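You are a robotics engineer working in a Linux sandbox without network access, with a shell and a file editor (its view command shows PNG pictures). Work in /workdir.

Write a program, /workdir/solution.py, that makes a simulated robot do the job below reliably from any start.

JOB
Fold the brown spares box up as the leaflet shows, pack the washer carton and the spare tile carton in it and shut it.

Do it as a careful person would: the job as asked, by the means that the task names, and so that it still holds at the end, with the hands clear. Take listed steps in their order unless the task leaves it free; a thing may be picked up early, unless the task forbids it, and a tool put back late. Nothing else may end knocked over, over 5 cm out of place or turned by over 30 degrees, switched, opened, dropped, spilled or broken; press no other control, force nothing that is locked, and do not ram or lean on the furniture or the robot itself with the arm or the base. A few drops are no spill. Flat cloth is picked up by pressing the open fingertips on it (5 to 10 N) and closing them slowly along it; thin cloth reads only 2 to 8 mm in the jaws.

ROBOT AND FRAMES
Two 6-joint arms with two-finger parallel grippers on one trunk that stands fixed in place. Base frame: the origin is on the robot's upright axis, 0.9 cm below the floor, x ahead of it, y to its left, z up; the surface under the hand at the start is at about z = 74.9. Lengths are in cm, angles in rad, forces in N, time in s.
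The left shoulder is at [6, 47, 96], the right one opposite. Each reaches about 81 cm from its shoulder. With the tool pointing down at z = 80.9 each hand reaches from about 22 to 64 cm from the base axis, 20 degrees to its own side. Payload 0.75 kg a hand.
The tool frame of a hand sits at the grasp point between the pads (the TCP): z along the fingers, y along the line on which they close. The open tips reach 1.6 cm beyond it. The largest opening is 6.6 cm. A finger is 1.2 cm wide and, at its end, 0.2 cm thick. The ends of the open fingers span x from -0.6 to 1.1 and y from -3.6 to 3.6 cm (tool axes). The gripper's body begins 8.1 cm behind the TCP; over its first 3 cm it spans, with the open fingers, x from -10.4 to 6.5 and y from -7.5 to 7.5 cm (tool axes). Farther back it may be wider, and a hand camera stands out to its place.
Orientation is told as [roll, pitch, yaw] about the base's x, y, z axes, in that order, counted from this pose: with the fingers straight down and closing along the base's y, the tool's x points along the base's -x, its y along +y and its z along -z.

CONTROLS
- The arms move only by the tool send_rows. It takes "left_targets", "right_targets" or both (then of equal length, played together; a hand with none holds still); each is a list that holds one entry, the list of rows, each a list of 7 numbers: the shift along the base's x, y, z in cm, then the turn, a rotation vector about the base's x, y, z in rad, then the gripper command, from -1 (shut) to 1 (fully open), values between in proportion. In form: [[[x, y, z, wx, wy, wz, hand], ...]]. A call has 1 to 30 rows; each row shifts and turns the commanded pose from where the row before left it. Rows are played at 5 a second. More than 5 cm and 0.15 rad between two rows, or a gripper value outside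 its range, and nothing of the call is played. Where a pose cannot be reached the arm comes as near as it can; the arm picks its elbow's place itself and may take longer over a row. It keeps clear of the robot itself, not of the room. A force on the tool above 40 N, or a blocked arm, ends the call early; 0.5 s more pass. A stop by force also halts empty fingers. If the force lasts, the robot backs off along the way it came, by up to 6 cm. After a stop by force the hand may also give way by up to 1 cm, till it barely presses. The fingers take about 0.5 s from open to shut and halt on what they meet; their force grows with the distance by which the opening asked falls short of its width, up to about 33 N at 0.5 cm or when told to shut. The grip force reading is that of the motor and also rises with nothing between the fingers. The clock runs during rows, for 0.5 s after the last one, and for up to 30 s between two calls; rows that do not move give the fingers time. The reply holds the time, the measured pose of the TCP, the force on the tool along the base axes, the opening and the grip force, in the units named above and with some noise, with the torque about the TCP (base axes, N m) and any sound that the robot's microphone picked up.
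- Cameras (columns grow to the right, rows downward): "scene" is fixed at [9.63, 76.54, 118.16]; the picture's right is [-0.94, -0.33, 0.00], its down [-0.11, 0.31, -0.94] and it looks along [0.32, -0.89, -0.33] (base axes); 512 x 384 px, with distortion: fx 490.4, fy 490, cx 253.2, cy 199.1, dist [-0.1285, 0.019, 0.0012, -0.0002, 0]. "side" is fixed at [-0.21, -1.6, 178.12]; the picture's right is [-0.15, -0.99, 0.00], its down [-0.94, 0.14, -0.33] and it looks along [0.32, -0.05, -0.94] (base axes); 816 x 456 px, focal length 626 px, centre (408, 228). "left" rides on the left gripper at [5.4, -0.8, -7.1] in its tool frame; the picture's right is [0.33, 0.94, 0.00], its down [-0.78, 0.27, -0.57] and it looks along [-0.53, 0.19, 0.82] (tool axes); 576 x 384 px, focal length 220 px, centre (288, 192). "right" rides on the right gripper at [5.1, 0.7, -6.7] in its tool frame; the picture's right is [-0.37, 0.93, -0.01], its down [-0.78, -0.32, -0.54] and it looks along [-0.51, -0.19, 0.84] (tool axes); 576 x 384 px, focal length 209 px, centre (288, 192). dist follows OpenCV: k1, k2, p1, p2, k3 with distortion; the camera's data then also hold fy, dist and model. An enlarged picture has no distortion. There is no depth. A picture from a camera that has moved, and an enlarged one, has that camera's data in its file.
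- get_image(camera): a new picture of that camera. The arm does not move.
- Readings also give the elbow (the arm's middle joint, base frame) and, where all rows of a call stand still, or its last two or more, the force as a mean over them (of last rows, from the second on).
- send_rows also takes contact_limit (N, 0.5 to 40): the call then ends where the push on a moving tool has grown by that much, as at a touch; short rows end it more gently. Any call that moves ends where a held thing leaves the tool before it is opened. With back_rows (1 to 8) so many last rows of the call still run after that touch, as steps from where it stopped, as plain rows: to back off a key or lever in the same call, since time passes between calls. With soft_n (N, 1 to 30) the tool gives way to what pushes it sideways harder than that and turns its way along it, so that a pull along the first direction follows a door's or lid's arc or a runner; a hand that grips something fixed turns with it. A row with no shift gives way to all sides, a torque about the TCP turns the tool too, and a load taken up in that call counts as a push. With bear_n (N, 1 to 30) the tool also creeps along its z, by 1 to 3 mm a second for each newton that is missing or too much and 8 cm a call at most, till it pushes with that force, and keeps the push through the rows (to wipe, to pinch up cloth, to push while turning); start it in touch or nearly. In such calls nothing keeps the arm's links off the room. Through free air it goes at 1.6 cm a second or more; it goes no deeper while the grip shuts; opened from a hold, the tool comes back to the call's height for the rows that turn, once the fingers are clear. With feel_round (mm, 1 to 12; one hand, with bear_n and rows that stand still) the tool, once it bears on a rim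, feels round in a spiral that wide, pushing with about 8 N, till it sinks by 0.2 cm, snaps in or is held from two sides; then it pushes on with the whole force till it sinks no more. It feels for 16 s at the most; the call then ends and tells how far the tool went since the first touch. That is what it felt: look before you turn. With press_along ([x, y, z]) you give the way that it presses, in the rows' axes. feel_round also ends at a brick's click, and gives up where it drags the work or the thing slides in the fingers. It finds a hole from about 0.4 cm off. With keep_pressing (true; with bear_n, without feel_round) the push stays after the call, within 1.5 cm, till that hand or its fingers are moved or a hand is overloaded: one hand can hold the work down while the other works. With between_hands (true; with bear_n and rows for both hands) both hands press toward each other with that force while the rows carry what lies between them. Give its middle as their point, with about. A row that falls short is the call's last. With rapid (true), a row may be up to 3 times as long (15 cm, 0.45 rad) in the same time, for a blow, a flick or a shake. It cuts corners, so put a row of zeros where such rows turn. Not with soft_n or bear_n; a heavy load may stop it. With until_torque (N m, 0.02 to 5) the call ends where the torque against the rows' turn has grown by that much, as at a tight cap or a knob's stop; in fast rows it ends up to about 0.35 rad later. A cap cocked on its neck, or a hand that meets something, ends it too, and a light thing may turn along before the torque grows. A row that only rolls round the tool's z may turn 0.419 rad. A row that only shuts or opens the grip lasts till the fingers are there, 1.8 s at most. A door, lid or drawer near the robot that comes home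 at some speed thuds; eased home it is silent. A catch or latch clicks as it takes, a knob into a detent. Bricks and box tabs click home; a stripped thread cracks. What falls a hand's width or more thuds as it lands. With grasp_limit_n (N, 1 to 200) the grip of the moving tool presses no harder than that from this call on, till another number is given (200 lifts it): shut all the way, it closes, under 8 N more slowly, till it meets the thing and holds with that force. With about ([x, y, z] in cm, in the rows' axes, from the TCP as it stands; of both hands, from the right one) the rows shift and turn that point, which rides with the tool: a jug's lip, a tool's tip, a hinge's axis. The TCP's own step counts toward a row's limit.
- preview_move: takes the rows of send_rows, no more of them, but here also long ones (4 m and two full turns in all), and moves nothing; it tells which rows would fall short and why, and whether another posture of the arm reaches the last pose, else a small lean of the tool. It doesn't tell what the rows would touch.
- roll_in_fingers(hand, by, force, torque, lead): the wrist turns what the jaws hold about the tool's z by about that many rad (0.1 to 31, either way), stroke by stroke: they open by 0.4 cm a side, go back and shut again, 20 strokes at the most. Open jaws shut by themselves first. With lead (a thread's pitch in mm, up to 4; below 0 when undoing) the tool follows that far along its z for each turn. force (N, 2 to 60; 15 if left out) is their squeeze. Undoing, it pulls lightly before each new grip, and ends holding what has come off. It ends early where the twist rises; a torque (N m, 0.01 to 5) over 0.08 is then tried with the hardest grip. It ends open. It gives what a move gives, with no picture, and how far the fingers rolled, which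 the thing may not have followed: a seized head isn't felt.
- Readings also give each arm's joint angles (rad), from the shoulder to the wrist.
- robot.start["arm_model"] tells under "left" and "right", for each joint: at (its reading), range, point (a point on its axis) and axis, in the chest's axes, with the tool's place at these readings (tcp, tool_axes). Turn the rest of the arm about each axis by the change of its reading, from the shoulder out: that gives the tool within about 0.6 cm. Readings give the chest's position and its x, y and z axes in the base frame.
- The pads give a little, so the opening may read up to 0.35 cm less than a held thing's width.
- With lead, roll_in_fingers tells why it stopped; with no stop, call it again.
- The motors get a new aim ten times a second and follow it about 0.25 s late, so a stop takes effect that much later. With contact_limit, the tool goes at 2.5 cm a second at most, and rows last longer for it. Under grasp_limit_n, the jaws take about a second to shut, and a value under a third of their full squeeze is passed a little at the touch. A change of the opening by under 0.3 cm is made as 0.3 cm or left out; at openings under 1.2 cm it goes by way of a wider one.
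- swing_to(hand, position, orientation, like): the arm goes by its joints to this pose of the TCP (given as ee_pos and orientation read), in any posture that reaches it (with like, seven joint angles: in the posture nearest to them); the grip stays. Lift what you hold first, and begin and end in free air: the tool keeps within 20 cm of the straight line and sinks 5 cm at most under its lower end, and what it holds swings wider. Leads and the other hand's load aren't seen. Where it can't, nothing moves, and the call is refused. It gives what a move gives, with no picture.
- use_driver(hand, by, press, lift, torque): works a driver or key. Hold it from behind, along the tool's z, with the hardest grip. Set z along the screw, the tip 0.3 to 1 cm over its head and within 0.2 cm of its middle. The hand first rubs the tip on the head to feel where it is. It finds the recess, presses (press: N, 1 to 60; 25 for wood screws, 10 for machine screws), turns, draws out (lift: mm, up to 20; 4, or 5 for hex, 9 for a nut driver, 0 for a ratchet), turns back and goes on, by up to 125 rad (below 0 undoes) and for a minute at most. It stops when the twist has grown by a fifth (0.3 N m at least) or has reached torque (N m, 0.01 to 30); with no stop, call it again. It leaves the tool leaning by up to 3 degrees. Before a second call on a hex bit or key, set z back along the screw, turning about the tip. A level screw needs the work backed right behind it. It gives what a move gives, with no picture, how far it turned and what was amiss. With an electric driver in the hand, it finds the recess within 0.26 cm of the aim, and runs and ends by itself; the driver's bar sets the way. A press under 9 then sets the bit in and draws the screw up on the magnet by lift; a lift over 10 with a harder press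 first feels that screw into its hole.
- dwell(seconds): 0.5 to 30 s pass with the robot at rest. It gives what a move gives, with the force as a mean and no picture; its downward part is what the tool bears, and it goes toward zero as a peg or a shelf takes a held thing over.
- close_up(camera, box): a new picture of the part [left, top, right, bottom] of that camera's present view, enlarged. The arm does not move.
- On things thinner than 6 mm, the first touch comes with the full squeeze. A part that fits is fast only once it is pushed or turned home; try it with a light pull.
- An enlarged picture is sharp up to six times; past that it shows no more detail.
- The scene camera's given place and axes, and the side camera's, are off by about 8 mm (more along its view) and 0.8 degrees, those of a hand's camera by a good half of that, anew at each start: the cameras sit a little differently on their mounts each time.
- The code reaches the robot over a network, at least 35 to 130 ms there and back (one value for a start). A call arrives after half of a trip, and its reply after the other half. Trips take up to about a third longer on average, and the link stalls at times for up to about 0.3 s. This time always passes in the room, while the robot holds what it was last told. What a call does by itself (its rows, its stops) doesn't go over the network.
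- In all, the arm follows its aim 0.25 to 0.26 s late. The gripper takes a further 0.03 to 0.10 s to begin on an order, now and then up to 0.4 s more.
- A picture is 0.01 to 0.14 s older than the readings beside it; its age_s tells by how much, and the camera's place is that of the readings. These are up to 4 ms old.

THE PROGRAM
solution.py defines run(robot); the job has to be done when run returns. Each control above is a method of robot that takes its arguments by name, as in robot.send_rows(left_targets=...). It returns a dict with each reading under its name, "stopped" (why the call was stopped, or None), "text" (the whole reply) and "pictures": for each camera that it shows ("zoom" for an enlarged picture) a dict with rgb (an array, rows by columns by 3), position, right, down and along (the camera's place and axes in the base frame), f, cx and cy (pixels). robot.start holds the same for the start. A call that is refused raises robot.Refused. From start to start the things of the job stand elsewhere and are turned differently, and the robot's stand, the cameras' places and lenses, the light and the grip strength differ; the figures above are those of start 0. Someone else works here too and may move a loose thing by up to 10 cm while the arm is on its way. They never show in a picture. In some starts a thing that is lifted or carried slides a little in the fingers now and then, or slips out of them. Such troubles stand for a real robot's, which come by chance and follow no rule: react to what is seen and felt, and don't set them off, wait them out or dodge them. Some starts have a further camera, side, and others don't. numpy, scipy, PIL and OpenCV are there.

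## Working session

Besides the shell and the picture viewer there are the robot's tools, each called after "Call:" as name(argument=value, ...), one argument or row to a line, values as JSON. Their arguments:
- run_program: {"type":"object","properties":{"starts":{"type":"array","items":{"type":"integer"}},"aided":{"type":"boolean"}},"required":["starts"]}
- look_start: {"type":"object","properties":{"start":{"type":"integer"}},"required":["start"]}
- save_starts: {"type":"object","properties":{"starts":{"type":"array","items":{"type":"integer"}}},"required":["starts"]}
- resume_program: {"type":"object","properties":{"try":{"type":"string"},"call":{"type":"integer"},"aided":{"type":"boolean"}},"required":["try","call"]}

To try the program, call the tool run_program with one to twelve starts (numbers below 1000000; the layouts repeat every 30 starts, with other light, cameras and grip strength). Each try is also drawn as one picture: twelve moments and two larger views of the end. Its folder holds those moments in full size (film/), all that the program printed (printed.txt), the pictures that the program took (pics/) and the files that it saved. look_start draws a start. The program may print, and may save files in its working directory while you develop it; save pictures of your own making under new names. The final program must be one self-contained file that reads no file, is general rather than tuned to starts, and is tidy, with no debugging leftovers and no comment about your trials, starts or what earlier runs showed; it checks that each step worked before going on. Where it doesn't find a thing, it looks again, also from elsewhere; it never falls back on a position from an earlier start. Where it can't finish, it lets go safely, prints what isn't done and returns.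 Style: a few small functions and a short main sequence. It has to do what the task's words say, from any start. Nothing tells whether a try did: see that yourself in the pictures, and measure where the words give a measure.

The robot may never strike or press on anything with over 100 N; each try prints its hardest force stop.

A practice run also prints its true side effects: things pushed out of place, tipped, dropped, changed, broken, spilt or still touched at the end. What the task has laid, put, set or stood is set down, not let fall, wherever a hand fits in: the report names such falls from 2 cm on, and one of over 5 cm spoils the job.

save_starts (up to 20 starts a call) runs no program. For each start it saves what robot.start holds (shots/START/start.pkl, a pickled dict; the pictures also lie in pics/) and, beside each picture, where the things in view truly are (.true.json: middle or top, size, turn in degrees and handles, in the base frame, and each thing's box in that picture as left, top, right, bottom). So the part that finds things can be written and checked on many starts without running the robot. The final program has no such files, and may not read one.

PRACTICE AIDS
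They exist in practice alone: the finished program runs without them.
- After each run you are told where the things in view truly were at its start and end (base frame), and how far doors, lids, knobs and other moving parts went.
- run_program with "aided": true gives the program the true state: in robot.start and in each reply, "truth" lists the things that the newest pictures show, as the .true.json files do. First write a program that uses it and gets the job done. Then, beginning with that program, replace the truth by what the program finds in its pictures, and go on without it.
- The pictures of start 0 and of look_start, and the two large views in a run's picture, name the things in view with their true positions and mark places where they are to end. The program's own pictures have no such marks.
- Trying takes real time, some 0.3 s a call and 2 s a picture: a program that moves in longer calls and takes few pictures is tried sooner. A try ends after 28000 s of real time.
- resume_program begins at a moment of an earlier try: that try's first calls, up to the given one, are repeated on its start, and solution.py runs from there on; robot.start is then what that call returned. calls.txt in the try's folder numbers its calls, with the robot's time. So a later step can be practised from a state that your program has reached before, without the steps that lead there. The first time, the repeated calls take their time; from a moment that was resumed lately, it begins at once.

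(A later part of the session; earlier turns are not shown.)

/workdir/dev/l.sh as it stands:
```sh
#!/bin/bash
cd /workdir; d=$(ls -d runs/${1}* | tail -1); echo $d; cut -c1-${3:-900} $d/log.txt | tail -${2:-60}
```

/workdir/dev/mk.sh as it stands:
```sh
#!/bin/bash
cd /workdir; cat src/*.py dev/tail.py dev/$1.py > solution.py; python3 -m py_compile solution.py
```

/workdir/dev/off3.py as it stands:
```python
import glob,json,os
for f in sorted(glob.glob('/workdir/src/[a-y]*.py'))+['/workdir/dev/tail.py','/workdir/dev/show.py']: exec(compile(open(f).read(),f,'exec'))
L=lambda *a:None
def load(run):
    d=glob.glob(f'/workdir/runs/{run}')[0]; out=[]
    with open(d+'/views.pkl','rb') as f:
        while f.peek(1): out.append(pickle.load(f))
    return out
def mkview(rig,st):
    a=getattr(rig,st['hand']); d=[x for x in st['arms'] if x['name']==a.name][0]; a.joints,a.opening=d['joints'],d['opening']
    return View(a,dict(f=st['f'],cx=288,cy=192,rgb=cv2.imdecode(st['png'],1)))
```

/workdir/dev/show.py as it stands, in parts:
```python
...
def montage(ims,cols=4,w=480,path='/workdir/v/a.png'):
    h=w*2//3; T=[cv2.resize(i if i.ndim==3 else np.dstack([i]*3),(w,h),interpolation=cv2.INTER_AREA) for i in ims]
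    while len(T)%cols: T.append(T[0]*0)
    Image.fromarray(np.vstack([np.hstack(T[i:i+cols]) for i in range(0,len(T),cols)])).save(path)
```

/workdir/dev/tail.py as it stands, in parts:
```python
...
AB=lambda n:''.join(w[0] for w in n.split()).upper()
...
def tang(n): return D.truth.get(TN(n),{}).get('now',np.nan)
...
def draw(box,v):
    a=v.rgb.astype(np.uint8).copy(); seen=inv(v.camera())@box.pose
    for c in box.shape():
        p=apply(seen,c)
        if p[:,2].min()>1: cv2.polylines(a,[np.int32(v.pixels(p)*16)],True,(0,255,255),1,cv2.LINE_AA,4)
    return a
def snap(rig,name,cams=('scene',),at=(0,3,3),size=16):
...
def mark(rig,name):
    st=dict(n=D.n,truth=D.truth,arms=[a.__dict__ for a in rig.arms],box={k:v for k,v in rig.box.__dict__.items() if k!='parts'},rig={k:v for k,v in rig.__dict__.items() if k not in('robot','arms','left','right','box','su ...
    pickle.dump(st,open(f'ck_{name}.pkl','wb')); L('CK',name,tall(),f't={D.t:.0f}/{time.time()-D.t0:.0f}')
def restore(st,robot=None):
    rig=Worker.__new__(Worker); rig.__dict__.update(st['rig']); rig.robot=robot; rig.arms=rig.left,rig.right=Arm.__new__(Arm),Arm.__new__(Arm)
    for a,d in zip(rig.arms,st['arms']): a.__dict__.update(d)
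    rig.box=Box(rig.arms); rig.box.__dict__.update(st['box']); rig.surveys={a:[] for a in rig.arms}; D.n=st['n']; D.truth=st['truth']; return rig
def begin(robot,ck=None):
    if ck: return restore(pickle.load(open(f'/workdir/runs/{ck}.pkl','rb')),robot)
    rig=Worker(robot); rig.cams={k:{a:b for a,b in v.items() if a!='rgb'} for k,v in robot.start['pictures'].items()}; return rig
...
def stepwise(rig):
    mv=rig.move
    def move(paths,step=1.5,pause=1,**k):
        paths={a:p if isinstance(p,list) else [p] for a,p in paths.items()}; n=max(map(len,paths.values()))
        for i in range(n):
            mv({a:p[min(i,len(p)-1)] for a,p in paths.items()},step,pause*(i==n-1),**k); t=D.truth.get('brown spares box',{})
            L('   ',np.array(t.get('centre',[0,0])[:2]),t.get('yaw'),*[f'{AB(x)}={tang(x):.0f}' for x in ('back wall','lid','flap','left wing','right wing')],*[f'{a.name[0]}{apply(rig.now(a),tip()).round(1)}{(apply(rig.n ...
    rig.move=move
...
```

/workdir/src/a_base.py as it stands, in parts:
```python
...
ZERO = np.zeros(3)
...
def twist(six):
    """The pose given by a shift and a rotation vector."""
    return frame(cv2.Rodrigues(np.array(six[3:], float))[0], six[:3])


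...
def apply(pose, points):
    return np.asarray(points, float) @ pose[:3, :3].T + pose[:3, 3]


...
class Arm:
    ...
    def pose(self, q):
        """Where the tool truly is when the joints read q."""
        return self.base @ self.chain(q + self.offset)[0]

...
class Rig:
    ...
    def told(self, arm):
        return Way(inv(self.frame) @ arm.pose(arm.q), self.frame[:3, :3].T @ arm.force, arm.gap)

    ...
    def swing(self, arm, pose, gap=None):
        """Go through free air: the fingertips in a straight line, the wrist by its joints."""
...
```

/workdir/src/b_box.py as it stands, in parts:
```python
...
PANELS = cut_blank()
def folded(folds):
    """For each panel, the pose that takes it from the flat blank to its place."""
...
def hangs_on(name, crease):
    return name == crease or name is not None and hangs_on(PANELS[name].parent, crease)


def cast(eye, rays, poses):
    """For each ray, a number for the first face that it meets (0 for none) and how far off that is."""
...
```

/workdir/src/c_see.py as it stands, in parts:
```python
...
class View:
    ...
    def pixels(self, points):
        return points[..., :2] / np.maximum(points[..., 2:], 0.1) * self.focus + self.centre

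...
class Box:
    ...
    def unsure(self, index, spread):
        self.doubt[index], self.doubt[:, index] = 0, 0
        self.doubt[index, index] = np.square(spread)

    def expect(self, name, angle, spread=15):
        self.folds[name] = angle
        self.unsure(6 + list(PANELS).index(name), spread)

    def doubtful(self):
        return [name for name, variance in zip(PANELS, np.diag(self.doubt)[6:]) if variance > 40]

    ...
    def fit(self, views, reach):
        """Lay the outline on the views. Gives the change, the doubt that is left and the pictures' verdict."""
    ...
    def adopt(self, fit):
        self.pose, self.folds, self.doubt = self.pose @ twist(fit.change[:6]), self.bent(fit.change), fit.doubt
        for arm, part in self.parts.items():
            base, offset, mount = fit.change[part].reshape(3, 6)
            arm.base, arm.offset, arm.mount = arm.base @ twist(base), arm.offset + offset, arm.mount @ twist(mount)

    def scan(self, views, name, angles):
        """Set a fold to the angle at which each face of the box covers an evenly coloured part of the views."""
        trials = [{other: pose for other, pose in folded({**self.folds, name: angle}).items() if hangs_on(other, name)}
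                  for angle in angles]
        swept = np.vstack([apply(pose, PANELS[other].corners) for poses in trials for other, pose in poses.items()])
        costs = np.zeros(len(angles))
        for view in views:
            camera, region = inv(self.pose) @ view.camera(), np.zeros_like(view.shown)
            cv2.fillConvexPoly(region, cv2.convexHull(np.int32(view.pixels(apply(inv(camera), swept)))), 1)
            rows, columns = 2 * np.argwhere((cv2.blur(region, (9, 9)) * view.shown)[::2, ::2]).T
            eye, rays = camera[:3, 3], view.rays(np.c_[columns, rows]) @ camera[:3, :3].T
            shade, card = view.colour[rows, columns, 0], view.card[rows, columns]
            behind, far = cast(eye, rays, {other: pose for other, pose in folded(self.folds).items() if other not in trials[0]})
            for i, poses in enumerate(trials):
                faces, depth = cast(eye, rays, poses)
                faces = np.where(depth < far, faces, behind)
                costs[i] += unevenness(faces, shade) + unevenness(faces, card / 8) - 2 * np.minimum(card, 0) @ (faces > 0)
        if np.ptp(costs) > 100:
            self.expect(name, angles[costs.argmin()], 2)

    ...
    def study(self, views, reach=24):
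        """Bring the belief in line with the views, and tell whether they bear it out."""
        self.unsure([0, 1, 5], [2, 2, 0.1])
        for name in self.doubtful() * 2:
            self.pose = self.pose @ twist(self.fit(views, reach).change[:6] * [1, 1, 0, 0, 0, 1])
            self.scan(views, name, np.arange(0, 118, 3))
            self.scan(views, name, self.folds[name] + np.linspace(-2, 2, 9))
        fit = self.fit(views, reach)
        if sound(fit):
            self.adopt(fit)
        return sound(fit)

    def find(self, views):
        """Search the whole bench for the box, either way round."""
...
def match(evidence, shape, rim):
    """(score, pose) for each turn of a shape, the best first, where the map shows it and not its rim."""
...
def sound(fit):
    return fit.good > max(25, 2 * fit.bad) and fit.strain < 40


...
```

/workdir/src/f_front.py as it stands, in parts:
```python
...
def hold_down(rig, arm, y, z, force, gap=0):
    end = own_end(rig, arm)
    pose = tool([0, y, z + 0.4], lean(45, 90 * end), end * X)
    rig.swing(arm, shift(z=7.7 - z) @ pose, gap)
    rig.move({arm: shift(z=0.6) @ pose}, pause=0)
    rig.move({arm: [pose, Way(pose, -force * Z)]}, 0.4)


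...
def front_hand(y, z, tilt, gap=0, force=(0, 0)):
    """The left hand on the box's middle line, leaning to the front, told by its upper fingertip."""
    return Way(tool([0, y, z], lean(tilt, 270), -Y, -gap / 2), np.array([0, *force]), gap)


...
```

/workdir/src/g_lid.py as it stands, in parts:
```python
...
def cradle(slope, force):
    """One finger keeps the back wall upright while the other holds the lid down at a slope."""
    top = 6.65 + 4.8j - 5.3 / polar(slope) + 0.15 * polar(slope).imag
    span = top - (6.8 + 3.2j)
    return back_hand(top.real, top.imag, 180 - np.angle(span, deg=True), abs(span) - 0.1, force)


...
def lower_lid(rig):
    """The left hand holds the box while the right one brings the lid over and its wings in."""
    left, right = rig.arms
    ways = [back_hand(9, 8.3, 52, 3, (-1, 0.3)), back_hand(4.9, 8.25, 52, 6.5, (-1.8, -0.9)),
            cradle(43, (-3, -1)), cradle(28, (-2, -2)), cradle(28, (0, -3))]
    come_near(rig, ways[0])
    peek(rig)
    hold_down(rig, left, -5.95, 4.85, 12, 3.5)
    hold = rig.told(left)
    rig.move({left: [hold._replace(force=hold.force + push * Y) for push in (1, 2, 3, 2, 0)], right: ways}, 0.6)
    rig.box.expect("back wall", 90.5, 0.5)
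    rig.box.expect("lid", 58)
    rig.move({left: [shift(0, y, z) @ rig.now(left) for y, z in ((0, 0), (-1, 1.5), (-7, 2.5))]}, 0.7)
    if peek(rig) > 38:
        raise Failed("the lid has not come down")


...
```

Call:
resume_program(
  try="072_start52",
  call=679,
  aided=true,
)

```text
start 52: the program ran to its end; ended at 1805 s after 28 calls; force stops 0; side effects: spares box lid is still touched; picture: runs/073_start52/film.png
truly, at the start (base frame, cm): brown spares box middle [44.3, -16.8, 73.3], turned 23.0 degrees; washer carton middle [37.7, 21.9, 74.1], turned -8.0 degrees; brown spares box inside top [44.2, -16.6, 73.5], turned 23.0 degrees; spare tile carton middle [47.1, 23.2, 74.2], turned -63.0 degrees; brown spares box lid flap middle [34.2, 6.4, 73.3], turned to 0.0 degrees (shut 90.0, open 0.0); brown spares box left back ear middle [31.7, -12.6, 73.3], turned to 0.0 degrees (shut 90.0, open 0.0); brown spares box lid middle [37.4, -0.9, 73.3], turned to -0.0 degrees (shut 90.0, open 0.0); brown spares box left side middle [35.2, -20.7, 73.3], turned to -0.0 degrees (shut 90.0, open 0.0); brown spares box right lid wing middle [45.4, 2.9, 73.3], turned to 0.0 degrees (shut 90.0, open 0.0); brown spares box back wall middle [40.7, -8.6, 73.3], turned to -0.0 degrees (shut 90.0, open 0.0); brown spares box left lid wing middle [29.2, -4.2, 73.3], turned to 0.0 degrees (shut 90.0, open 0.0); brown spares box left front ear middle [38.9, -29.2, 73.3], turned to -0.0 degrees (shut 90.0, open 0.0); brown spares box front wall middle [47.9, -25.0, 73.3], turned to -0.0 degrees (shut 90.0, open 0.0); brown spares box right back ear middle [49.8, -4.7, 73.3], turned to 0.0 degrees (shut 90.0, open 0.0); brown spares box right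 side middle [53.4, -12.8, 73.3], turned to -0.0 degrees (shut 90.0, open 0.0); leaflet middle [65.2, 17.5, 86.5], turned -93.0 degrees
truly, at the end (base frame, cm): brown spares box middle [34.1, 11.9, 73.3], turned -174.0 degrees; washer carton middle [37.5, 11.7, 74.4], turned 94.0 degrees; brown spares box inside top [34.1, 11.8, 73.5], turned -174.0 degrees; spare tile carton middle [30.9, 10.6, 74.5], turned -81.0 degrees; brown spares box lid middle [35.1, 1.4, 83.2], turned to 14.8 degrees (shut 90.0, open 0.0); brown spares box wall top middle [33.4, 18.3, 77.9], turned to 83.0 degrees (shut 90.0, open 0.0); brown spares box inner wall middle [33.5, 17.9, 75.7], turned to 96.0 degrees (shut 90.0, open 0.0); brown spares box back wall middle [34.8, 4.2, 75.3], turned to 59.3 degrees (shut 90.0, open 0.0); brown spares box front wall middle [33.4, 18.6, 75.6], turned to 89.4 degrees (shut 90.0, open 0.0); brown spares box right side middle [26.4, 11.2, 75.6], turned to 88.8 degrees (shut 90.0, open 0.0); brown spares box left side middle [41.7, 12.7, 75.6], turned to 88.8 degrees (shut 90.0, open 0.0); brown spares box right back ear middle [29.6, 5.0, 75.6], turned to 86.8 degrees (shut 90.0, open 0.0); brown spares box right front ear middle [28.6, 17.8, 75.7], turned to 89.6 degrees (shut 90.0, open 0.0); brown spares box left front ear middle [38.3, 18.7, 75.7], turned to 89.6 degrees (shut 90.0, open 0.0); brown spares box left back ear middle [39.8, 6.0, 75.6], turned to 86.8 degrees (shut 90.0, open 0.0); brown spares box right lid wing middle [27.9, 2.2, 83.9], turned to 91.9 degrees (shut 90.0, open 0.0)
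truly, parts that move: brown spares box lid flap turns from 90 (shut) to 0 (open) degrees: 0 at the start, -8.8 to 100.2 on the way, 57.6 at the end; brown spares box left back ear turns from 90 (shut) to 0 (open) degrees: 0 at the start, -17.2 to 137.7 on the way, 86.8 at the end; brown spares box lid turns from 90 (shut) to 0 (open) degrees: -0 at the start, -9.2 to 15.7 on the way, 14.8 at the end; brown spares box left side turns from 90 (shut) to 0 (open) degrees: -0 at the start, -0 to 142.1 on the way, 88.8 at the end; brown spares box right lid wing turns from 90 (shut) to 0 (open) degrees: 0 at the start, -0.1 to 154.3 on the way, 91.9 at the end; brown spares box back wall turns from 90 (shut) to 0 (open) degrees: -0 at the start, -1.6 to 90.6 on the way, 59.3 at the end; brown spares box left lid wing turns from 90 (shut) to 0 (open) degrees: 0 at the start, -1.5 to 158.6 on the way, 94.3 at the end; brown spares box left front ear turns from 90 (shut) to 0 (open) degrees: -0 at the start, -17.2 to 137.6 on the way, 89.6 at the end
```

```bash
cd /workdir && dev/l.sh 073 40 260; ls runs/073*/snap*
```

```text
runs/073_start52
679 lift_lid t=0/1163
683   jaws l 0 200 -> 0.82 32.6 [-0.   0.1  5.5] [ 0.16 -0.05 -0.18]
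691 CK lifted FW=89 WT=83 IW=96 BW=40 L=2 F=58 LS=89 RFE=90 LFE=90 LBE=84 RW=92 LW=94 t=1774/1192
694   look l (35.8,4.1,180) moved -0.3,-0.1,-0 fit 131/12/0 FW=90/89 WT=82/83 IW=97/96 BW=42/40 F=58/58 RS=90/nan LS=90/nan RFE=90/90 LFE=90/90 RBE=85/84 LBE=83/84 RW=93/92 LW=95/94
696     [34.8  4.2] 179.0 BW=40 L=2 F=58 LW=94 RW=92 l[-0.  -5.8  6. ][-0.   0.2  0.1][ 1. -2.  2.]
697     [34.8  4.2] 179.0 BW=40 L=2 F=58 LW=94 RW=92 l[ 0.2 -5.8  5.3][0.2 0.1 0. ][ 2. -4.  4.]
698     [34.8  4.5] 179.0 BW=39 L=2 F=58 LW=94 RW=92 l[ 0.2 -5.9  5. ][ 0.2  0.  -0.2][-4.  2. 10.]
701     [34.7  4.6] 180.0 BW=66 L=4 F=58 LW=94 RW=92 l[ 0.3 -6.   4.9][ 0.3 -0.1 -0.3][-4.  1. 12.] r[-0.2 10.1  7. ][-0.2  0.1  0. ][3. 4. 1.]
702     [34.7  4.7] 180.0 BW=91 L=13 F=nan LW=94 RW=92 l[ 0.4 -6.   4.9][ 0.4 -0.1 -0.3][-1.  1.  9.] r[-0.3  7.1  5.5][-0.3  0.2 -0.1][2. 5. 3.]
703     [34.2 10.3] -175.0 BW=69 L=16 F=nan LW=nan RW=92 l[ 1.3 -6.   4.1][ 1.3 -0.1 -1.2][-0.  1.  2.] r[0.3 4.5 5.8][ 0.3 -0.3  0.1][1. 3. 1.]
704     [34.1 11.9] -174.0 BW=60 L=15 F=nan LW=nan RW=92 l[ 1.4 -6.3  3.7][ 1.4 -0.3 -1.5][-2.  1.  0.] r[-0.   4.4  4.9][-0.  -0.1 -0.3][ 0.  1. -2.]
705     [34.1 11.9] -174.0 BW=59 L=15 F=nan LW=nan RW=92 l[ 1.  -6.8  3.6][ 1.  -0.9 -1.7][0. 1. 1.] r[-0.1  4.5  4.9][-0.1  0.  -0.3][ 0. -1. -1.]
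707 END FW=89 WT=83 IW=96 BW=59 L=15 RS=89 LS=89 RFE=90 LFE=90 RBE=87 LBE=87 RW=92 t=1805/1229
runs/073_start52/snap_0700_hold.png
runs/073_start52/snap_0707_after.png
```

View /workdir/runs/073_start52/snap_0700_hold.png

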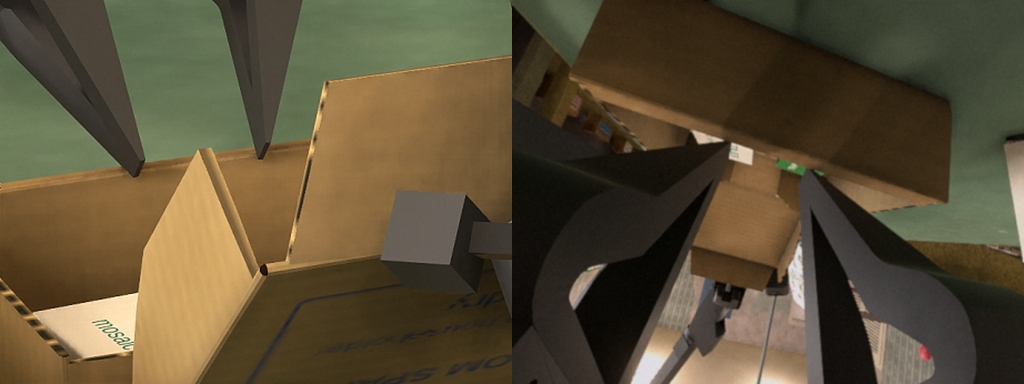

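```bash
cd /workdir && python3 - <<'E'
p='src/g_lid.py'; s=open(p).read()
s=s.replace('''    hold_down(rig, left, -5.95, 4.85, 12, 3.5)
    hold = rig.told(left)
    rig.move({left: [hold._replace(force=hold.force + push * Y) for push in (1, 2, 3, 2, 0)], right: ways}, 0.6)
''','''    rig.swing(left, front_hand(-8.5, 6, 58).pose, 1.25)
    rig.move({left: [front_hand(-6, 5.3, 58, 1.25), holds[-1]._replace(force=ZERO), holds[-1]]}, 0.4)
    rig.move({left: holds, right: ways}, 0.6)
''').replace('''cradle(28, (0, -3))]
''','''cradle(28, (0, -3))]
    holds = [front_hand(-6, 4.85, 58, 1.25, (push, -12)) for push in (1, 2, 3, 2, 0)]
''').replace("The left hand holds the box while","The left hand holds the front wall's top corner between its fingertips while")
open(p,'w').write(s)
E
cat > dev/g2.py <<'E'
def go(robot):
    rig=begin(robot,'073_start52/ck_lifted'); left,right=rig.arms
    stepwise(rig); mv=rig.move
    def move(p,*a,**k):
        if len(p)==2: snap(rig,'hold',('scene','left'),(0,-6,4),7)
        mv(p,*a,**k)
        if len(p)==2: snap(rig,'after',('scene','left'),(0,-3,5),10)
    rig.move=move
    lower_lid(rig); mark(rig,'lowered')
E
dev/mk.sh g2
```

```text
(no output)
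```

Call:
resume_program(
  try="073_start52",
  call=691,
  aided=true,
)

```text
start 52: the program ran to its end; ended at 1813 s after 21 calls; force stops 0; side effects: spares box lid is still touched; picture: runs/074_start52/film.png
truly, at the start (base frame, cm): brown spares box middle [44.3, -16.8, 73.3], turned 23.0 degrees; washer carton middle [37.7, 21.9, 74.1], turned -8.0 degrees; brown spares box inside top [44.2, -16.6, 73.5], turned 23.0 degrees; spare tile carton middle [47.1, 23.2, 74.2], turned -63.0 degrees; brown spares box lid flap middle [34.2, 6.4, 73.3], turned to 0.0 degrees (shut 90.0, open 0.0); brown spares box left back ear middle [31.7, -12.6, 73.3], turned to 0.0 degrees (shut 90.0, open 0.0); brown spares box lid middle [37.4, -0.9, 73.3], turned to -0.0 degrees (shut 90.0, open 0.0); brown spares box left side middle [35.2, -20.7, 73.3], turned to -0.0 degrees (shut 90.0, open 0.0); brown spares box right lid wing middle [45.4, 2.9, 73.3], turned to 0.0 degrees (shut 90.0, open 0.0); brown spares box back wall middle [40.7, -8.6, 73.3], turned to -0.0 degrees (shut 90.0, open 0.0); brown spares box left lid wing middle [29.2, -4.2, 73.3], turned to 0.0 degrees (shut 90.0, open 0.0); brown spares box left front ear middle [38.9, -29.2, 73.3], turned to -0.0 degrees (shut 90.0, open 0.0); brown spares box front wall middle [47.9, -25.0, 73.3], turned to -0.0 degrees (shut 90.0, open 0.0); brown spares box right back ear middle [49.8, -4.7, 73.3], turned to 0.0 degrees (shut 90.0, open 0.0); brown spares box right side middle [53.4, -12.8, 73.3], turned to -0.0 degrees (shut 90.0, open 0.0); leaflet middle [65.2, 17.5, 86.5], turned -93.0 degrees
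truly, at the end (base frame, cm): brown spares box middle [34.9, 3.8, 73.3], turned 179.0 degrees; washer carton middle [38.3, 3.7, 74.4], turned 87.0 degrees; brown spares box inside top [34.9, 3.6, 73.5], turned 179.0 degrees; spare tile carton middle [31.6, 3.4, 74.5], turned -87.0 degrees; brown spares box back wall middle [34.8, -2.8, 75.6], turned to 90.5 degrees (shut 90.0, open 0.0); brown spares box lid middle [34.9, 2.7, 80.6], turned to 63.0 degrees (shut 90.0, open 0.0); brown spares box left back ear middle [40.0, -2.6, 75.6], turned to 90.0 degrees (shut 90.0, open 0.0); brown spares box right back ear middle [29.7, -2.4, 75.6], turned to 90.0 degrees (shut 90.0, open 0.0); brown spares box left lid wing middle [42.0, 3.6, 79.2], turned to 94.3 degrees (shut 90.0, open 0.0); brown spares box right lid wing middle [27.8, 3.9, 79.2], turned to 91.9 degrees (shut 90.0, open 0.0); brown spares box left side middle [42.6, 3.7, 75.6], turned to 88.8 degrees (shut 90.0, open 0.0); brown spares box lid flap middle [35.1, 9.7, 82.4], turned to 57.8 degrees (shut 90.0, open 0.0); brown spares box right side middle [27.2, 4.0, 75.6], turned to 88.8 degrees (shut 90.0, open 0.0); brown spares box wall top middle [35.1, 10.2, 77.9], turned to 82.6 degrees (shut 90.0, open 0.0); brown spares box right front ear middle [30.2, 10.3, 75.7], turned to 89.6 degrees (shut 90.0, open 0.0); brown spares box inner wall middle [35.1, 9.8, 75.7], turned to 96.4 degrees (shut 90.0, open 0.0)
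truly, parts that move: brown spares box lid flap turns from 90 (shut) to 0 (open) degrees: 0 at the start, 0 to 60.2 on the way, 57.8 at the end; brown spares box left back ear turns from 90 (shut) to 0 (open) degrees: 0 at the start, 0 to 90.1 on the way, 90 at the end; brown spares box lid turns from 90 (shut) to 0 (open) degrees: -0 at the start, -1.8 to 63 on the way, 63 at the end; brown spares box left side turns from 90 (shut) to 0 (open) degrees: -0 at the start, -0 to 88.9 on the way, 88.8 at the end; brown spares box right lid wing turns from 90 (shut) to 0 (open) degrees: 0 at the start, 0 to 91.9 on the way, 91.9 at the end; brown spares box back wall turns from 90 (shut) to 0 (open) degrees: -0 at the start, -0 to 90.6 on the way, 90.5 at the end; brown spares box left lid wing turns from 90 (shut) to 0 (open) degrees: 0 at the start, 0 to 94.4 on the way, 94.3 at the end; brown spares box left front ear turns from 90 (shut) to 0 (open) degrees: -0 at the start, -0 to -0 on the way, -0 at the end
```

```bash
cd /workdir && dev/l.sh 074 40 260; python3 -c "
import glob,cv2,numpy as np
cv2.imwrite('v/a.png',np.vstack([cv2.imread(f) for f in sorted(glob.glob('runs/074*/snap*'))]))"
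```

```text
runs/074_start52
691 lower_lid t=0/28
694   look l (35.8,4.1,180) moved -0.3,-0.1,-0 fit 134/4/0 FW=90/89 WT=82/83 IW=97/96 BW=42/40 F=58/58 RS=90/89 LS=90/89 RFE=90/nan LFE=90/nan RBE=85/84 LBE=83/84 RW=93/92 LW=95/94
696     [34.8  4. ] 179.0 BW=40 L=2 F=58 LW=94 RW=92 l[-0.1 -6.4  5.2][-0.1 -0.1  0.4][ 4. -4.  7.]
697     [34.9  3.8] 179.0 BW=40 L=2 F=60 LW=94 RW=92 l[-0.2 -6.2  5.1][-0.2  0.1  0.8][ 4. -8. 11.]
698     [34.9  3.8] 179.0 BW=40 L=3 F=60 LW=94 RW=92 l[-0.2 -6.3  5. ][-0.2  0.1  0.7][ 0. -3. 20.]
701     [34.9  3.8] 179.0 BW=73 L=4 F=58 LW=94 RW=92 l[-0.2 -6.3  5. ][-0.2  0.   0.7][-1. -3. 20.] r[-0.2 10.1  6.9][-0.2  0.1 -0.1][2. 5. 1.]
702     [34.9  3.8] 179.0 BW=91 L=23 F=58 LW=94 RW=92 l[-0.2 -6.3  5. ][-0.2  0.   0.7][-2. -2. 19.] r[-0.4  7.3  5.5][-0.4  0.3 -0.1][3. 6. 3.]
703     [34.9  3.8] 179.0 BW=91 L=45 F=58 LW=94 RW=92 l[-0.2 -6.3  5. ][-0.2  0.   0.7][-2. -4. 18.] r[-0.3  5.   5.8][-0.3  0.1 -0. ][2. 5. 3.]
704     [34.9  3.8] 179.0 BW=91 L=62 F=58 LW=94 RW=92 l[-0.2 -6.3  5. ][-0.2  0.1  0.7][-1. -3. 18.] r[-0.3  4.5  5.1][-0.3  0.1 -0.1][-0.  1. -1.]
705     [34.9  3.8] 179.0 BW=90 L=63 F=58 LW=94 RW=92 l[-0.2 -6.3  5. ][-0.2  0.1  0.7][-0. -2. 20.] r[-0.3  4.6  5. ][-0.3  0.2 -0.3][-0. -0.  0.]
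708     [34.9  3.8] 179.0 BW=90 L=63 F=58 LW=94 RW=92 l[-0.  -6.5  5.2][ 0.1 -0.2  0.2][-2.  1. -3.]
709     [34.9  3.8] 179.0 BW=90 L=63 F=58 LW=94 RW=92 l[ 0.1 -7.2  6.6][0.3 0.1 0.1][-2.  2. -4.]
710     [34.9  3.8] 179.0 BW=90 L=63 F=58 LW=94 RW=92 l[  0.1 -13.2   7.8][0.3 0.1 0.2][-2.  1. -2.]
712   look l (36.0,3.7,179) moved -0.2,0.4,-1 fit 143/1/1 BW=91/90 L=63/63 RBE=85/90 LBE=83/90
712 CK lowered WT=83 IW=96 BW=90 L=63 F=58 RS=89 LS=89 RFE=90 RBE=90 LBE=90 RW=92 LW=94 t=1812/72
712 END WT=83 IW=96 BW=90 L=63 F=58 RS=89 LS=89 RFE=90 RBE=90 LBE=90 RW=92 LW=94 t=1812/72
```

View /workdir/v/a.png

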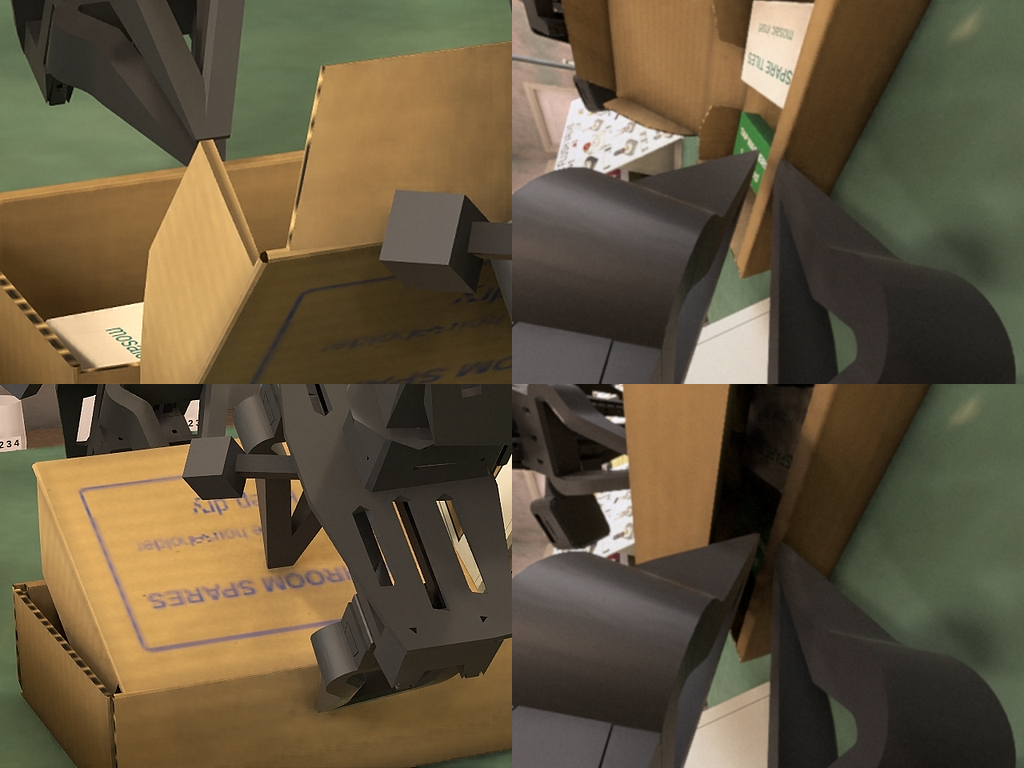

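```bash
cd /workdir && python3 - <<'E'
p='src/g_lid.py'; s=open(p).read()
s=s.replace("front_hand(-8.5, 6, 58).pose, 1.25)","front_hand(-8, 5.8, 58).pose, 2)").replace("front_hand(-6, 5.3, 58, 1.25)","front_hand(-5.6, 5.3, 58, 2)").replace("front_hand(-6, 4.85, 58, 1.25,","front_hand(-5.6, 4.8, 58, 2,")
open(p,'w').write(s)
E
for s in 30 33 35 45; do echo == $s; grep -A80 'CK pack' runs/072_start$s/log.txt | grep -E 'look l|tuck|press|TROU' | cut -c1-150; done; cat dev/u9.py dev/show.py
```

```text
== 30
666 TROUBLE grasp < tip_box < lift_lid < shut < carry_out the front wall is not in the hand WT=82 IW=97 BW=8 F=57 RS=89 RFE=90 RBE=86 RW=95
700   look l (35.6,4.4,-179) moved -0.1,-0.4,1 fit 118/8/1 BW=42/39 L=0/3
707   look l (35.6,4.4,-179) moved 0.1,0.0,-0 fit 94/12/1 BW=91/90 L=59/59 F=57/50 RBE=87/90 LBE=83/90
707 tuck_flap t=1852/1536
710   look l (35.6,4.5,-179) moved -0.0,-0.1,0 fit 71/19/0 L=66/67
713   look l (35.6,4.8,-179) moved -0.0,-0.3,0 fit 67/17/0 
727   look l (35.8,4.6,-179) moved -0.1,0.2,-0 fit 116/2/1 L=82/82 F=78/94
727 tuck_flap t=1879/1577
730   look l (35.7,4.9,-179) moved 0.0,-0.3,0 fit 117/7/0 BW=89/86 L=83/85 F=78/91
733   look l (35.7,4.9,-179) moved -0.0,0.0,-0 fit 104/8/0 
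736   look l (35.7,4.9,-179) moved 0.0,-0.0,-0 fit 112/6/0 
739   look l (35.7,4.9,-179) moved -0.0,0.0,0 fit 112/3/0 
753   look l (35.9,4.6,-179) moved -0.1,0.3,-0 fit 96/1/2 L=86/87 F=117/90
753 press_lid 0 t=1914/1619
759   look l (35.9,4.7,-179) moved -0.0,-0.0,0 fit 114/0/2 L=94/93 F=117/86
== 33
676 TROUBLE grasp < tip_box < lift_lid < shut < carry_out the front wall is not in the hand WT=83 IW=96 BW=7 F=58 RS=89 RFE=90 RBE=87 RW=92
710   look l (36.0,4.0,-179) moved -0.5,0.0,1 fit 127/13/3 BW=41/38 L=0/4
717   look l (36.0,4.1,-180) moved -0.0,-0.1,-0 fit 124/2/1 BW=91/90 L=59/59 F=57/55 RBE=88/90 LBE=83/90
717 tuck_flap t=1893/1574
720   look l (36.0,4.2,-179) moved -0.0,-0.2,0 fit 95/3/1 L=68/68
735   look l (36.1,3.9,-180) moved -0.1,0.4,-1 fit 114/5/3 BW=89/87 L=86/88 F=105/90
735 press_lid 0 t=1918/1610
741   look l (36.1,4.0,-180) moved 0.0,-0.1,0 fit 102/34/1 L=34/96 F=105/84
741 press_lid -3 t=1925/1618
747   look l (36.3,4.2,-180) moved -0.2,-0.3,0 fit 103/29/1 
747 press_lid -6 t=1937/1629
753   look l (36.5,4.5,-180) moved -0.2,-0.3,0 fit 104/26/0 
753 TROUBLE tries < shut < carry_out the lid does not stay shut FW=89 WT=83 IW=96 BW=88 L=96 F=84 RS=90 RFE=90 RBE=89 LBE=89 RW=92 LW=95
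786   look l (19.7,27.5,169) moved 0.3,-0.1,1 fit 81/25/0 
804 TROUBLE grasp < tip_box < lift_lid < shut < carry_out the front wall is not in the hand FW=89 WT=83 IW=96 F=84 RS=90 RFE=90 LFE=90 RW=92
825 TROUBLE grasp < tip_box < lift_lid < shut < carry_out the front wall is not in the hand FW=89 WT=83 IW=96 F=84 RS=90 RFE=90 LFE=90 RW=92
== 35
744 TROUBLE grasp < tip_box < lift_lid < shut < carry_out the front wall is not in the hand WT=83 IW=96 BW=6 F=57 RS=89 RFE=90 RBE=85 RW=92
780   look l (35.9,4.0,-179) moved -0.4,-0.0,1 fit 103/25/0 BW=42/36 L=0/8
787   look l (36.1,4.6,-172) moved -0.3,-0.5,8 fit 49/54/0 WT=82/84 IW=97/94 BW=90/61 L=7/14 LBE=83/87
789   look l (36.1,4.6,-172) moved 0.0,-0.0,0 fit 58/62/0 
792   look l (36.1,4.6,-172) moved 0.0,-0.0,0 fit 68/57/0 
792 TROUBLE tries < peek < lower_lid < shut < carry_out the box is not to be seen from the front FW=89 WT=84 IW=94 BW=61 L=14 F=57 RFE=90 LFE=90 RBE=8
827   look l (35.8,3.9,-180) moved -0.3,0.1,0 fit 105/23/1 
834   look l (35.9,4.3,-180) moved -0.1,-0.4,0 fit 116/17/1 BW=91/90 L=56/56 RBE=87/90 LBE=83/90
834 tuck_flap t=2244/1790
837   look l (36.0,4.7,-179) moved -0.1,-0.4,0 fit 88/18/1 L=68/67
851   look l (36.4,4.5,-179) moved -0.4,0.2,0 fit 96/18/1 BW=89/88 L=83/85 F=117/93
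851 press_lid 0 t=2268/1827
857   look l (36.3,4.6,-179) moved 0.0,-0.1,0 fit 110/0/2 L=96/95 F=117/84
== 45
755 TROUBLE grasp < tip_box < lift_lid < shut < carry_out the front wall is not in the hand BW=7 F=57 RS=89 RFE=90 RBE=89 RW=92 LW=94
792   look l (35.8,4.4,-180) moved -0.3,-0.4,0 fit 128/18/1 BW=42/38 L=-0/4 F=57/60
799   look l (35.8,4.5,-179) moved -0.0,-0.1,0 fit 120/4/1 BW=91/90 L=61/61 F=57/51 LBE=85/90
799 tuck_flap t=2023/1661
802   look l (35.8,4.6,-179) moved -0.0,-0.2,0 fit 87/8/0 L=72/72
805   look l (35.7,4.9,-179) moved 0.1,-0.3,0 fit 90/8/0 
808   look l (35.7,4.9,-179) moved -0.0,-0.0,0 fit 87/7/0 L=67/68
822   look l (35.7,4.9,-179) moved -0.0,-0.0,0 fit 109/6/4 BW=89/87 L=86/89 F=81/90
822 press_lid 0 t=2052/1705
828   look l (35.8,5.2,-178) moved -0.1,-0.3,0 fit 122/0/1 L=96/95 F=81/84
exec(open('/workdir/dev/off3.py').read())
for run,ns,k in (('071_start26',(813,816,836,844),1),('067_start26',(651,683),3),('068_start26',(693,735),3),('065_start26',(162,406,531,563),3)):
  S=load(run)
  for n in ns:
    ss=[s for s in S if s['n']<=n][-k:]; rig=restore(ss[-1]); V=[mkview(rig,s) for s in ss]; b=rig.box; d=b.doubtful(); t=time.time()
    print(n,b.study(V),*[f'{AB(x)}={b.folds[x]:.0f}/{tang(x):.0f}' for x in d],round(time.time()-t,1))
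import pickle,sys,numpy as np,cv2
from PIL import Image
def montage(ims,cols=4,w=480,path='/workdir/v/a.png'):
    h=w*2//3; T=[cv2.resize(i if i.ndim==3 else np.dstack([i]*3),(w,h),interpolation=cv2.INTER_AREA) for i in ims]
    while len(T)%cols: T.append(T[0]*0)
    Image.fromarray(np.vstack([np.hstack(T[i:i+cols]) for i in range(0,len(T),cols)])).save(path)
```

```bash
cd /workdir && cat > dev/v2.py <<'E'
exec(open('/workdir/dev/off3.py').read())
T=[]
for arg in sys.argv[2:]:
    run,ns=arg.split(':'); S=load(run)
    for n in map(int,ns.split(',')):
        st=[s for s in S if s['n']<=n][-1]; rig=restore(st); v=mkview(rig,st); b=rig.box
        for x in PANELS:
            if tang(x)==tang(x): b.folds[x]=tang(x)
        a=draw(b,v) if sys.argv[1]=='o' else v.rgb.astype(np.uint8) if sys.argv[1]=='r' else np.dstack([np.uint8(127+127*v.card)]*3); cv2.putText(a,run[-2:]+' '+str(st['n']),(4,24),0,.8,(255,255,0),2); T.append(a)
montage(T[:12],3 if len(T)<7 else 4,480 if len(T)<7 else 384)
E
python3 dev/v2.py r 072_start33:735,741 072_start30:727,759 072_start45:822,828
```

```text
(no output)
```

View /workdir/v/a.png

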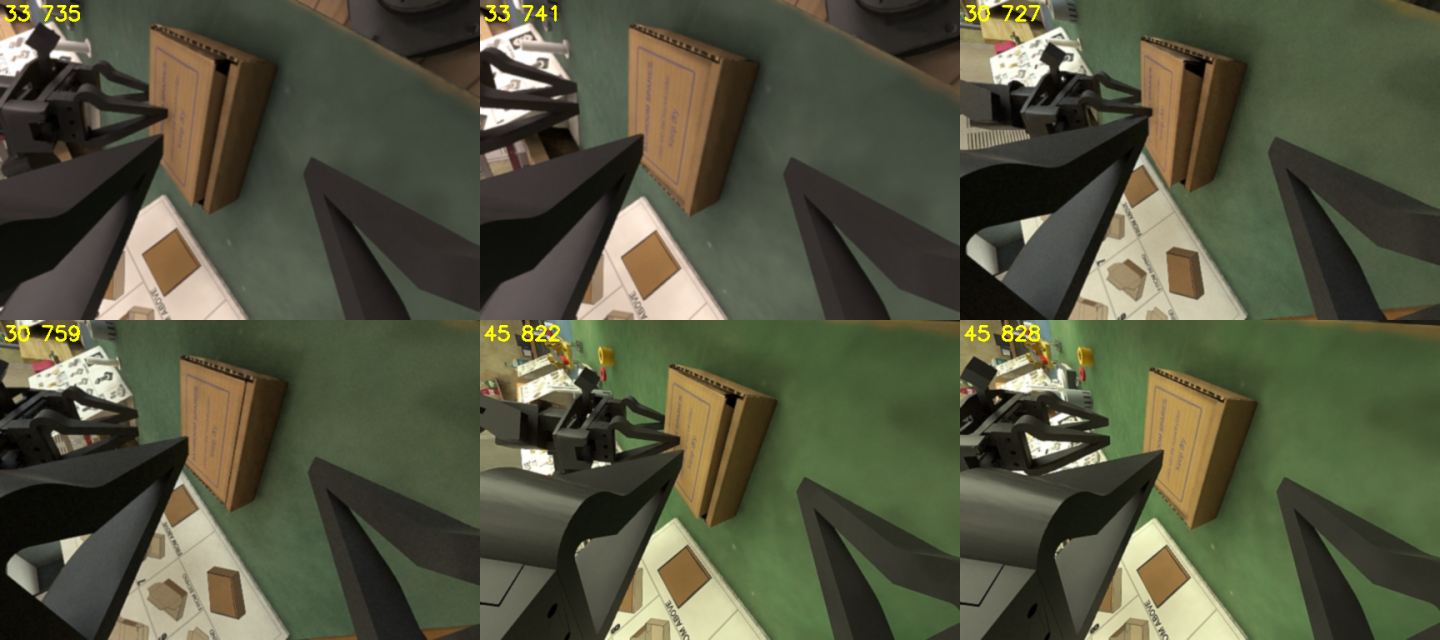

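```bash
cd /workdir && cat > dev/bm1.py <<'E'
# cache of scan inputs: per case and doubtful fold, the face labels at each angle and the pixel features
exec(open('/workdir/dev/off3.py').read())
import re
def cases(run):
    S=load(run); d=glob.glob(f'/workdir/runs/{run}')[0]; out=[]; truth={}
    for s in S: truth={**truth,**{k:v for k,v in s['truth'].items() if 'now' in v}}; s['truth']=truth
    for line in open(d+'/log.txt'):
        m=re.match(r'(\d+)\s+look (\w)',line)
        if 'peek' in line and 'TROUBLE' in line: break
        if not m: continue
        n=int(m[1]); ss=[s for s in S if s['n']<=n][-3:]
        if ss[-1]['n']!=n: continue
        rig=restore(ss[-1]); v=mkview(rig,ss[-1]); tilt=np.degrees(np.arccos(-v.arm.pose(v.joints)[2,2]))
        if tilt>40: ss=ss[-1:]
        if rig.box.doubtful(): out.append((run,n,ss))
    return out
def job(c):
    run,n,ss=c; rig=restore(ss[-1]); V=[mkview(rig,s) for s in ss]; b=rig.box; dd=b.doubtful(); exp=dict(b.folds)
    for x in dd: b.expect(x,tang(x),2)
    b.unsure([0,1,5],[2,2,.1]); f=b.fit(V,24)
    if not sound(f): return []
    b.pose=b.pose@twist(f.change[:6]*[1,1,0,0,0,1]); out=[]; angles=np.arange(0,118,3)
    for name in dd:
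        trials=[{o:p for o,p in folded({**b.folds,name:a}).items() if hangs_on(o,name)} for a in angles]
        swept=np.vstack([apply(p,PANELS[o].corners) for ps in trials for o,p in ps.items()]); per=[]
        for view in V:
            camera, region = inv(b.pose) @ view.camera(), np.zeros_like(view.shown)
            cv2.fillConvexPoly(region, cv2.convexHull(np.int32(view.pixels(apply(inv(camera), swept)))), 1)
            rows, columns = 2 * np.argwhere((cv2.blur(region, (9, 9)) * view.shown)[::2, ::2]).T
            eye, rays = camera[:3, 3], view.rays(np.c_[columns, rows]) @ camera[:3, :3].T
            behind, far = cast(eye, rays, {o:p for o,p in folded(b.folds).items() if o not in trials[0]}); F=[]
            for ps in trials:
                faces,depth=cast(eye,rays,ps); F.append(np.where(depth<far,faces,behind).astype(np.uint8))
            per.append((np.array(F),view.colour[rows,columns],view.card[rows,columns]))
        out.append(dict(run=run,n=n,name=name,true=tang(name),exp=exp[name],per=per))
    return out
if __name__=='__main__':
    from multiprocessing import Pool
    C=[c for r in sys.argv[2:] for c in cases(r)]; print(len(C))
    with Pool(2) as p: R=[x for r in p.map(job,C,1) for x in r]
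    pickle.dump(R,open(f'/workdir/dev/{sys.argv[1]}.pkl','wb')); print(len(R))
E
export OMP_NUM_THREADS=1 OPENBLAS_NUM_THREADS=1; time python3 dev/bm1.py bm1 072_start30 072_start33 072_start35 072_start39 072_start45 072_start52 071_start26; ls -la dev/bm1.pkl
```

```text
102
136
-rw-r--r-- 1 agent agent 88228186 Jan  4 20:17 dev/bm1.pkl
real	0m12.050s
user	0m21.405s
sys	0m0.434s
```

```bash
cd /workdir && cat > dev/bm2.py <<'E'
exec(open('/workdir/dev/off3.py').read())
R=pickle.load(open('/workdir/dev/bm1.pkl','rb')); A=np.arange(0,118,3)
U=unevenness
var={'old':lambda f,s,c:U(f,s)+U(f,c/8)-2*np.minimum(c,0)@(f>0),
 'a':lambda f,s,c:U(f,s)+U(f,c/8)+(1-c)@(f>0),
 'b':lambda f,s,c:U(f,s)+U(f,c/8)+(1-2*c)@(f>0),
 'c':lambda f,s,c:U(f,s)+U(f,c/8)+2*(1-c)@(f>0),
 'd':lambda f,s,c:U(f,(s+1)*np.maximum(c,0))-2*np.minimum(c,0)@(f>0),
 'e':lambda f,s,c:U(f,(s+1)*np.maximum(c,0))+(1-c)@(f>0),
 'f':lambda f,s,c:U(f[c>0],s[c>0])-3*c@(f>0),
 'g':lambda f,s,c:U(f[c>0],s[c>0])+(0.5-3*c)@(f>0),
 'h':lambda f,s,c:U(f[c>0],s[c>0])+(1-c)@(f>0),
}
for k,fn in var.items():
    bad=[];E=[]
    for r in R:
        cost=sum(np.array([fn(f,col[:,0],c) for f in F]) for F,col,c in r['per'] if (c>0).any())
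        a=A[np.argmin(cost)] if np.ptp(cost)>100 else r['exp']; e=a-r['true']; E.append(abs(e))
        if abs(e)>6: bad.append(f"{r['run'][-2:]}/{r['n']} {AB(r['name'])} {a:.0f}/{r['true']:.0f}")
    print(k,np.mean(np.minimum(E,6)).round(2),len(bad),'; '.join(bad)[:700])
E
time python3 dev/bm2.py
```

```text
old 1.75 14 30/441 RFE 99/86; 30/616 LW 84/92; 30/727 F 78/94; 30/753 F 117/90; 33/456 RFE 96/84; 33/735 F 81/90; 33/741 L 33/96; 33/747 L 33/95; 33/753 L 33/96; 35/509 RFE 93/86; 39/453 RFE 93/84; 45/535 RFE 93/85; 45/822 F 81/90; 52/462 RFE 93/86
a 1.62 11 30/441 RFE 99/86; 30/616 LW 84/92; 30/727 F 78/94; 30/753 F 117/90; 33/456 RFE 96/84; 33/735 F 81/90; 35/509 RFE 93/86; 39/453 RFE 93/84; 45/535 RFE 93/85; 45/822 F 81/90; 52/462 RFE 93/86
b 1.62 11 30/441 RFE 99/86; 30/616 LW 84/92; 30/727 F 78/94; 30/753 F 117/90; 33/456 RFE 96/84; 33/735 F 81/90; 35/509 RFE 93/86; 39/453 RFE 93/84; 45/535 RFE 93/85; 45/822 F 81/90; 52/462 RFE 93/86
c 1.58 10 30/441 RFE 99/86; 30/727 F 78/94; 30/753 F 117/90; 33/456 RFE 96/84; 33/735 F 81/90; 35/509 RFE 93/86; 39/453 RFE 93/84; 45/535 RFE 93/85; 45/822 F 81/90; 52/462 RFE 93/86
d 1.76 12 30/727 F 78/94; 30/753 F 117/90; 33/170 RS 6/18; 33/456 RFE 96/84; 33/735 F 81/90; 33/747 L 39/95; 33/753 L 39/96; 35/509 RFE 93/86; 39/453 RFE 114/84; 45/535 RFE 114/85; 45/822 F 81/90; 52/462 RFE 93/86
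e 1.72 12 30/727 F 78/94; 30/753 F 117/90; 33/170 RS 6/18; 33/456 RFE 96/84; 33/735 F 81/90; 33/747 L 42/95; 33/753 L 45/96; 35/509 RFE 93/86; 39/453 RFE 114/84; 45/535 RFE 114/85; 45/822 F 81/90; 52/462 RFE 93/86
f 1.74 14 30/573 RW 114/95; 30/727 F 78/94; 30/753 F 117/90; 33/735 F 117/90; 35/509 RFE 108/86; 39/453 RFE 114/84; 45/535 RFE 114/85; 45/799 L 0/61; 45/802 L 0/72; 45/822 F 117/90; 52/462 RFE 99/86; 52/462 LFE 99/82; 52/590 RW 111/92; 26/836 F 102/93
g 1.83 15 30/573 RW 114/95; 30/727 F 78/94; 30/753 F 117/90; 33/735 F 117/90; 35/509 RFE 108/86; 35/636 RW 108/92; 39/453 RFE 114/84; 39/581 RW 102/92; 45/535 RFE 114/85; 45/661 RW 111/92; 45/822 F 117/90; 52/462 RFE 99/86; 52/462 LFE 99/82; 52/590 RW 111/92; 26/836 F 102/93
h 2.93 40 30/410 RS 117/76; 30/441 RS 117/76; 30/573 RW 114/95; 30/616 LW 117/92; 30/727 F 78/94; 30/753 F 117/90; 33/240 RS 105/81; 33/395 LS 90/83; 33/426 RS 111/77; 33/456 RS 117/76; 33/585 RW 114/92; 33/735 F 117/90; 35/447 LS 102/84; 35/480 RS 108/77; 35/509 RS 117/76; 35/509 LS 102/79; 35/509 RFE 108/86; 35/636 RW 111/92; 35/678 LW 111/93; 39/204 RS 30/38; 39/424 RS 117/77; 39/453 RS 117/76; 39/453 RFE 114/84; 39/581 RW 114/92; 45/316 RS 105/82; 45/472 LS 90/83; 45/504 RS 114/77; 45/535 RS 117/76; 45/535 RFE 114/85; 45/661 RW 114/92; 45/705 LW 102/94; 45/822 F 117/90; 52/402 LS 105/84; 52/433 RS 111/77; 52/462 RS 108/77; 52/462 RFE 99/86; 52/462 LFE 99/82; 52/590 RW 114/92; 52/632 LW 111/94; 26/
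real	0m9.852s
user	0m9.954s
sys	0m0.064s
```

```bash
cd /workdir && python3 - <<'E'
p='src/c_see.py'; s=open(p).read()
s=s.replace("- 2 * np.minimum(card, 0) @ (faces > 0)","+ 2 * (1 - card) @ (faces > 0)")
s=s.replace('''        self.unsure([0, 1, 5], [2, 2, 0.1])
        for name in self.doubtful() * 2:''','''        self.unsure([0, 1, 5], [2, 2, 0.1])
        before = self.pose, dict(self.folds), self.doubt.copy()
        for name in self.doubtful() * 2:''').replace('''            self.adopt(fit)
        return sound(fit)''','''            self.adopt(fit)
        else:
            self.pose, self.folds, self.doubt = before
        return sound(fit)''')
open(p,'w').write(s)
E
grep -A60 'TROUBLE tries' runs/072_start52/log.txt | grep -v unsound | cut -c1-120 | head -12; python3 dev/v2.py r 072_start52:739,743,746,749,753,756
```

```text
732 TROUBLE tries < peek < lower_lid < shut < carry_out the box is not to be seen from the front FW=89 WT=83 IW=96 BW=60
746   look r (36.0,3.4,-175) moved 0.4,-3.8,-4 fit 216/191/2 BW=28/36 L=68/7
753   look r (19.7,9.4,136) moved 0.0,0.0,0 fit 10/107/1 
762   look l (38.0,1.3,88) moved 0.0,0.0,0 fit 70/288/9 
772   look r (16.7,6.7,-44) moved 0.0,0.0,0 fit 7/92/1 
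772 TROUBLE find_box < look < carry_out the box is not to be seen FW=89 WT=83 IW=96 L=7 F=58 RFE=90 LFE=90 RW=92 LW=94
782   look r (17.3,7.3,-47) moved 0.0,0.9,-3 fit 4/214/0 BW=92/36 L=-2/7
789   look r (21.2,10.6,4) moved 0.0,0.0,-0 fit 8/72/5 
798   look l (35.9,1.9,0) moved 0.0,0.0,0 fit 77/239/1 
807   look r (21.2,10.6,4) moved 0.0,0.0,-0 fit 8/66/5 
807 TROUBLE find_box < look < carry_out the box is not to be seen FW=89 WT=83 IW=96 BW=36 L=7 F=58 RFE=90 RW=92 LW=94
810 CK shut FW=89 WT=83 IW=96 L=7 F=58 RFE=90 LFE=90 RW=92 LW=94 t=2144/1749
```

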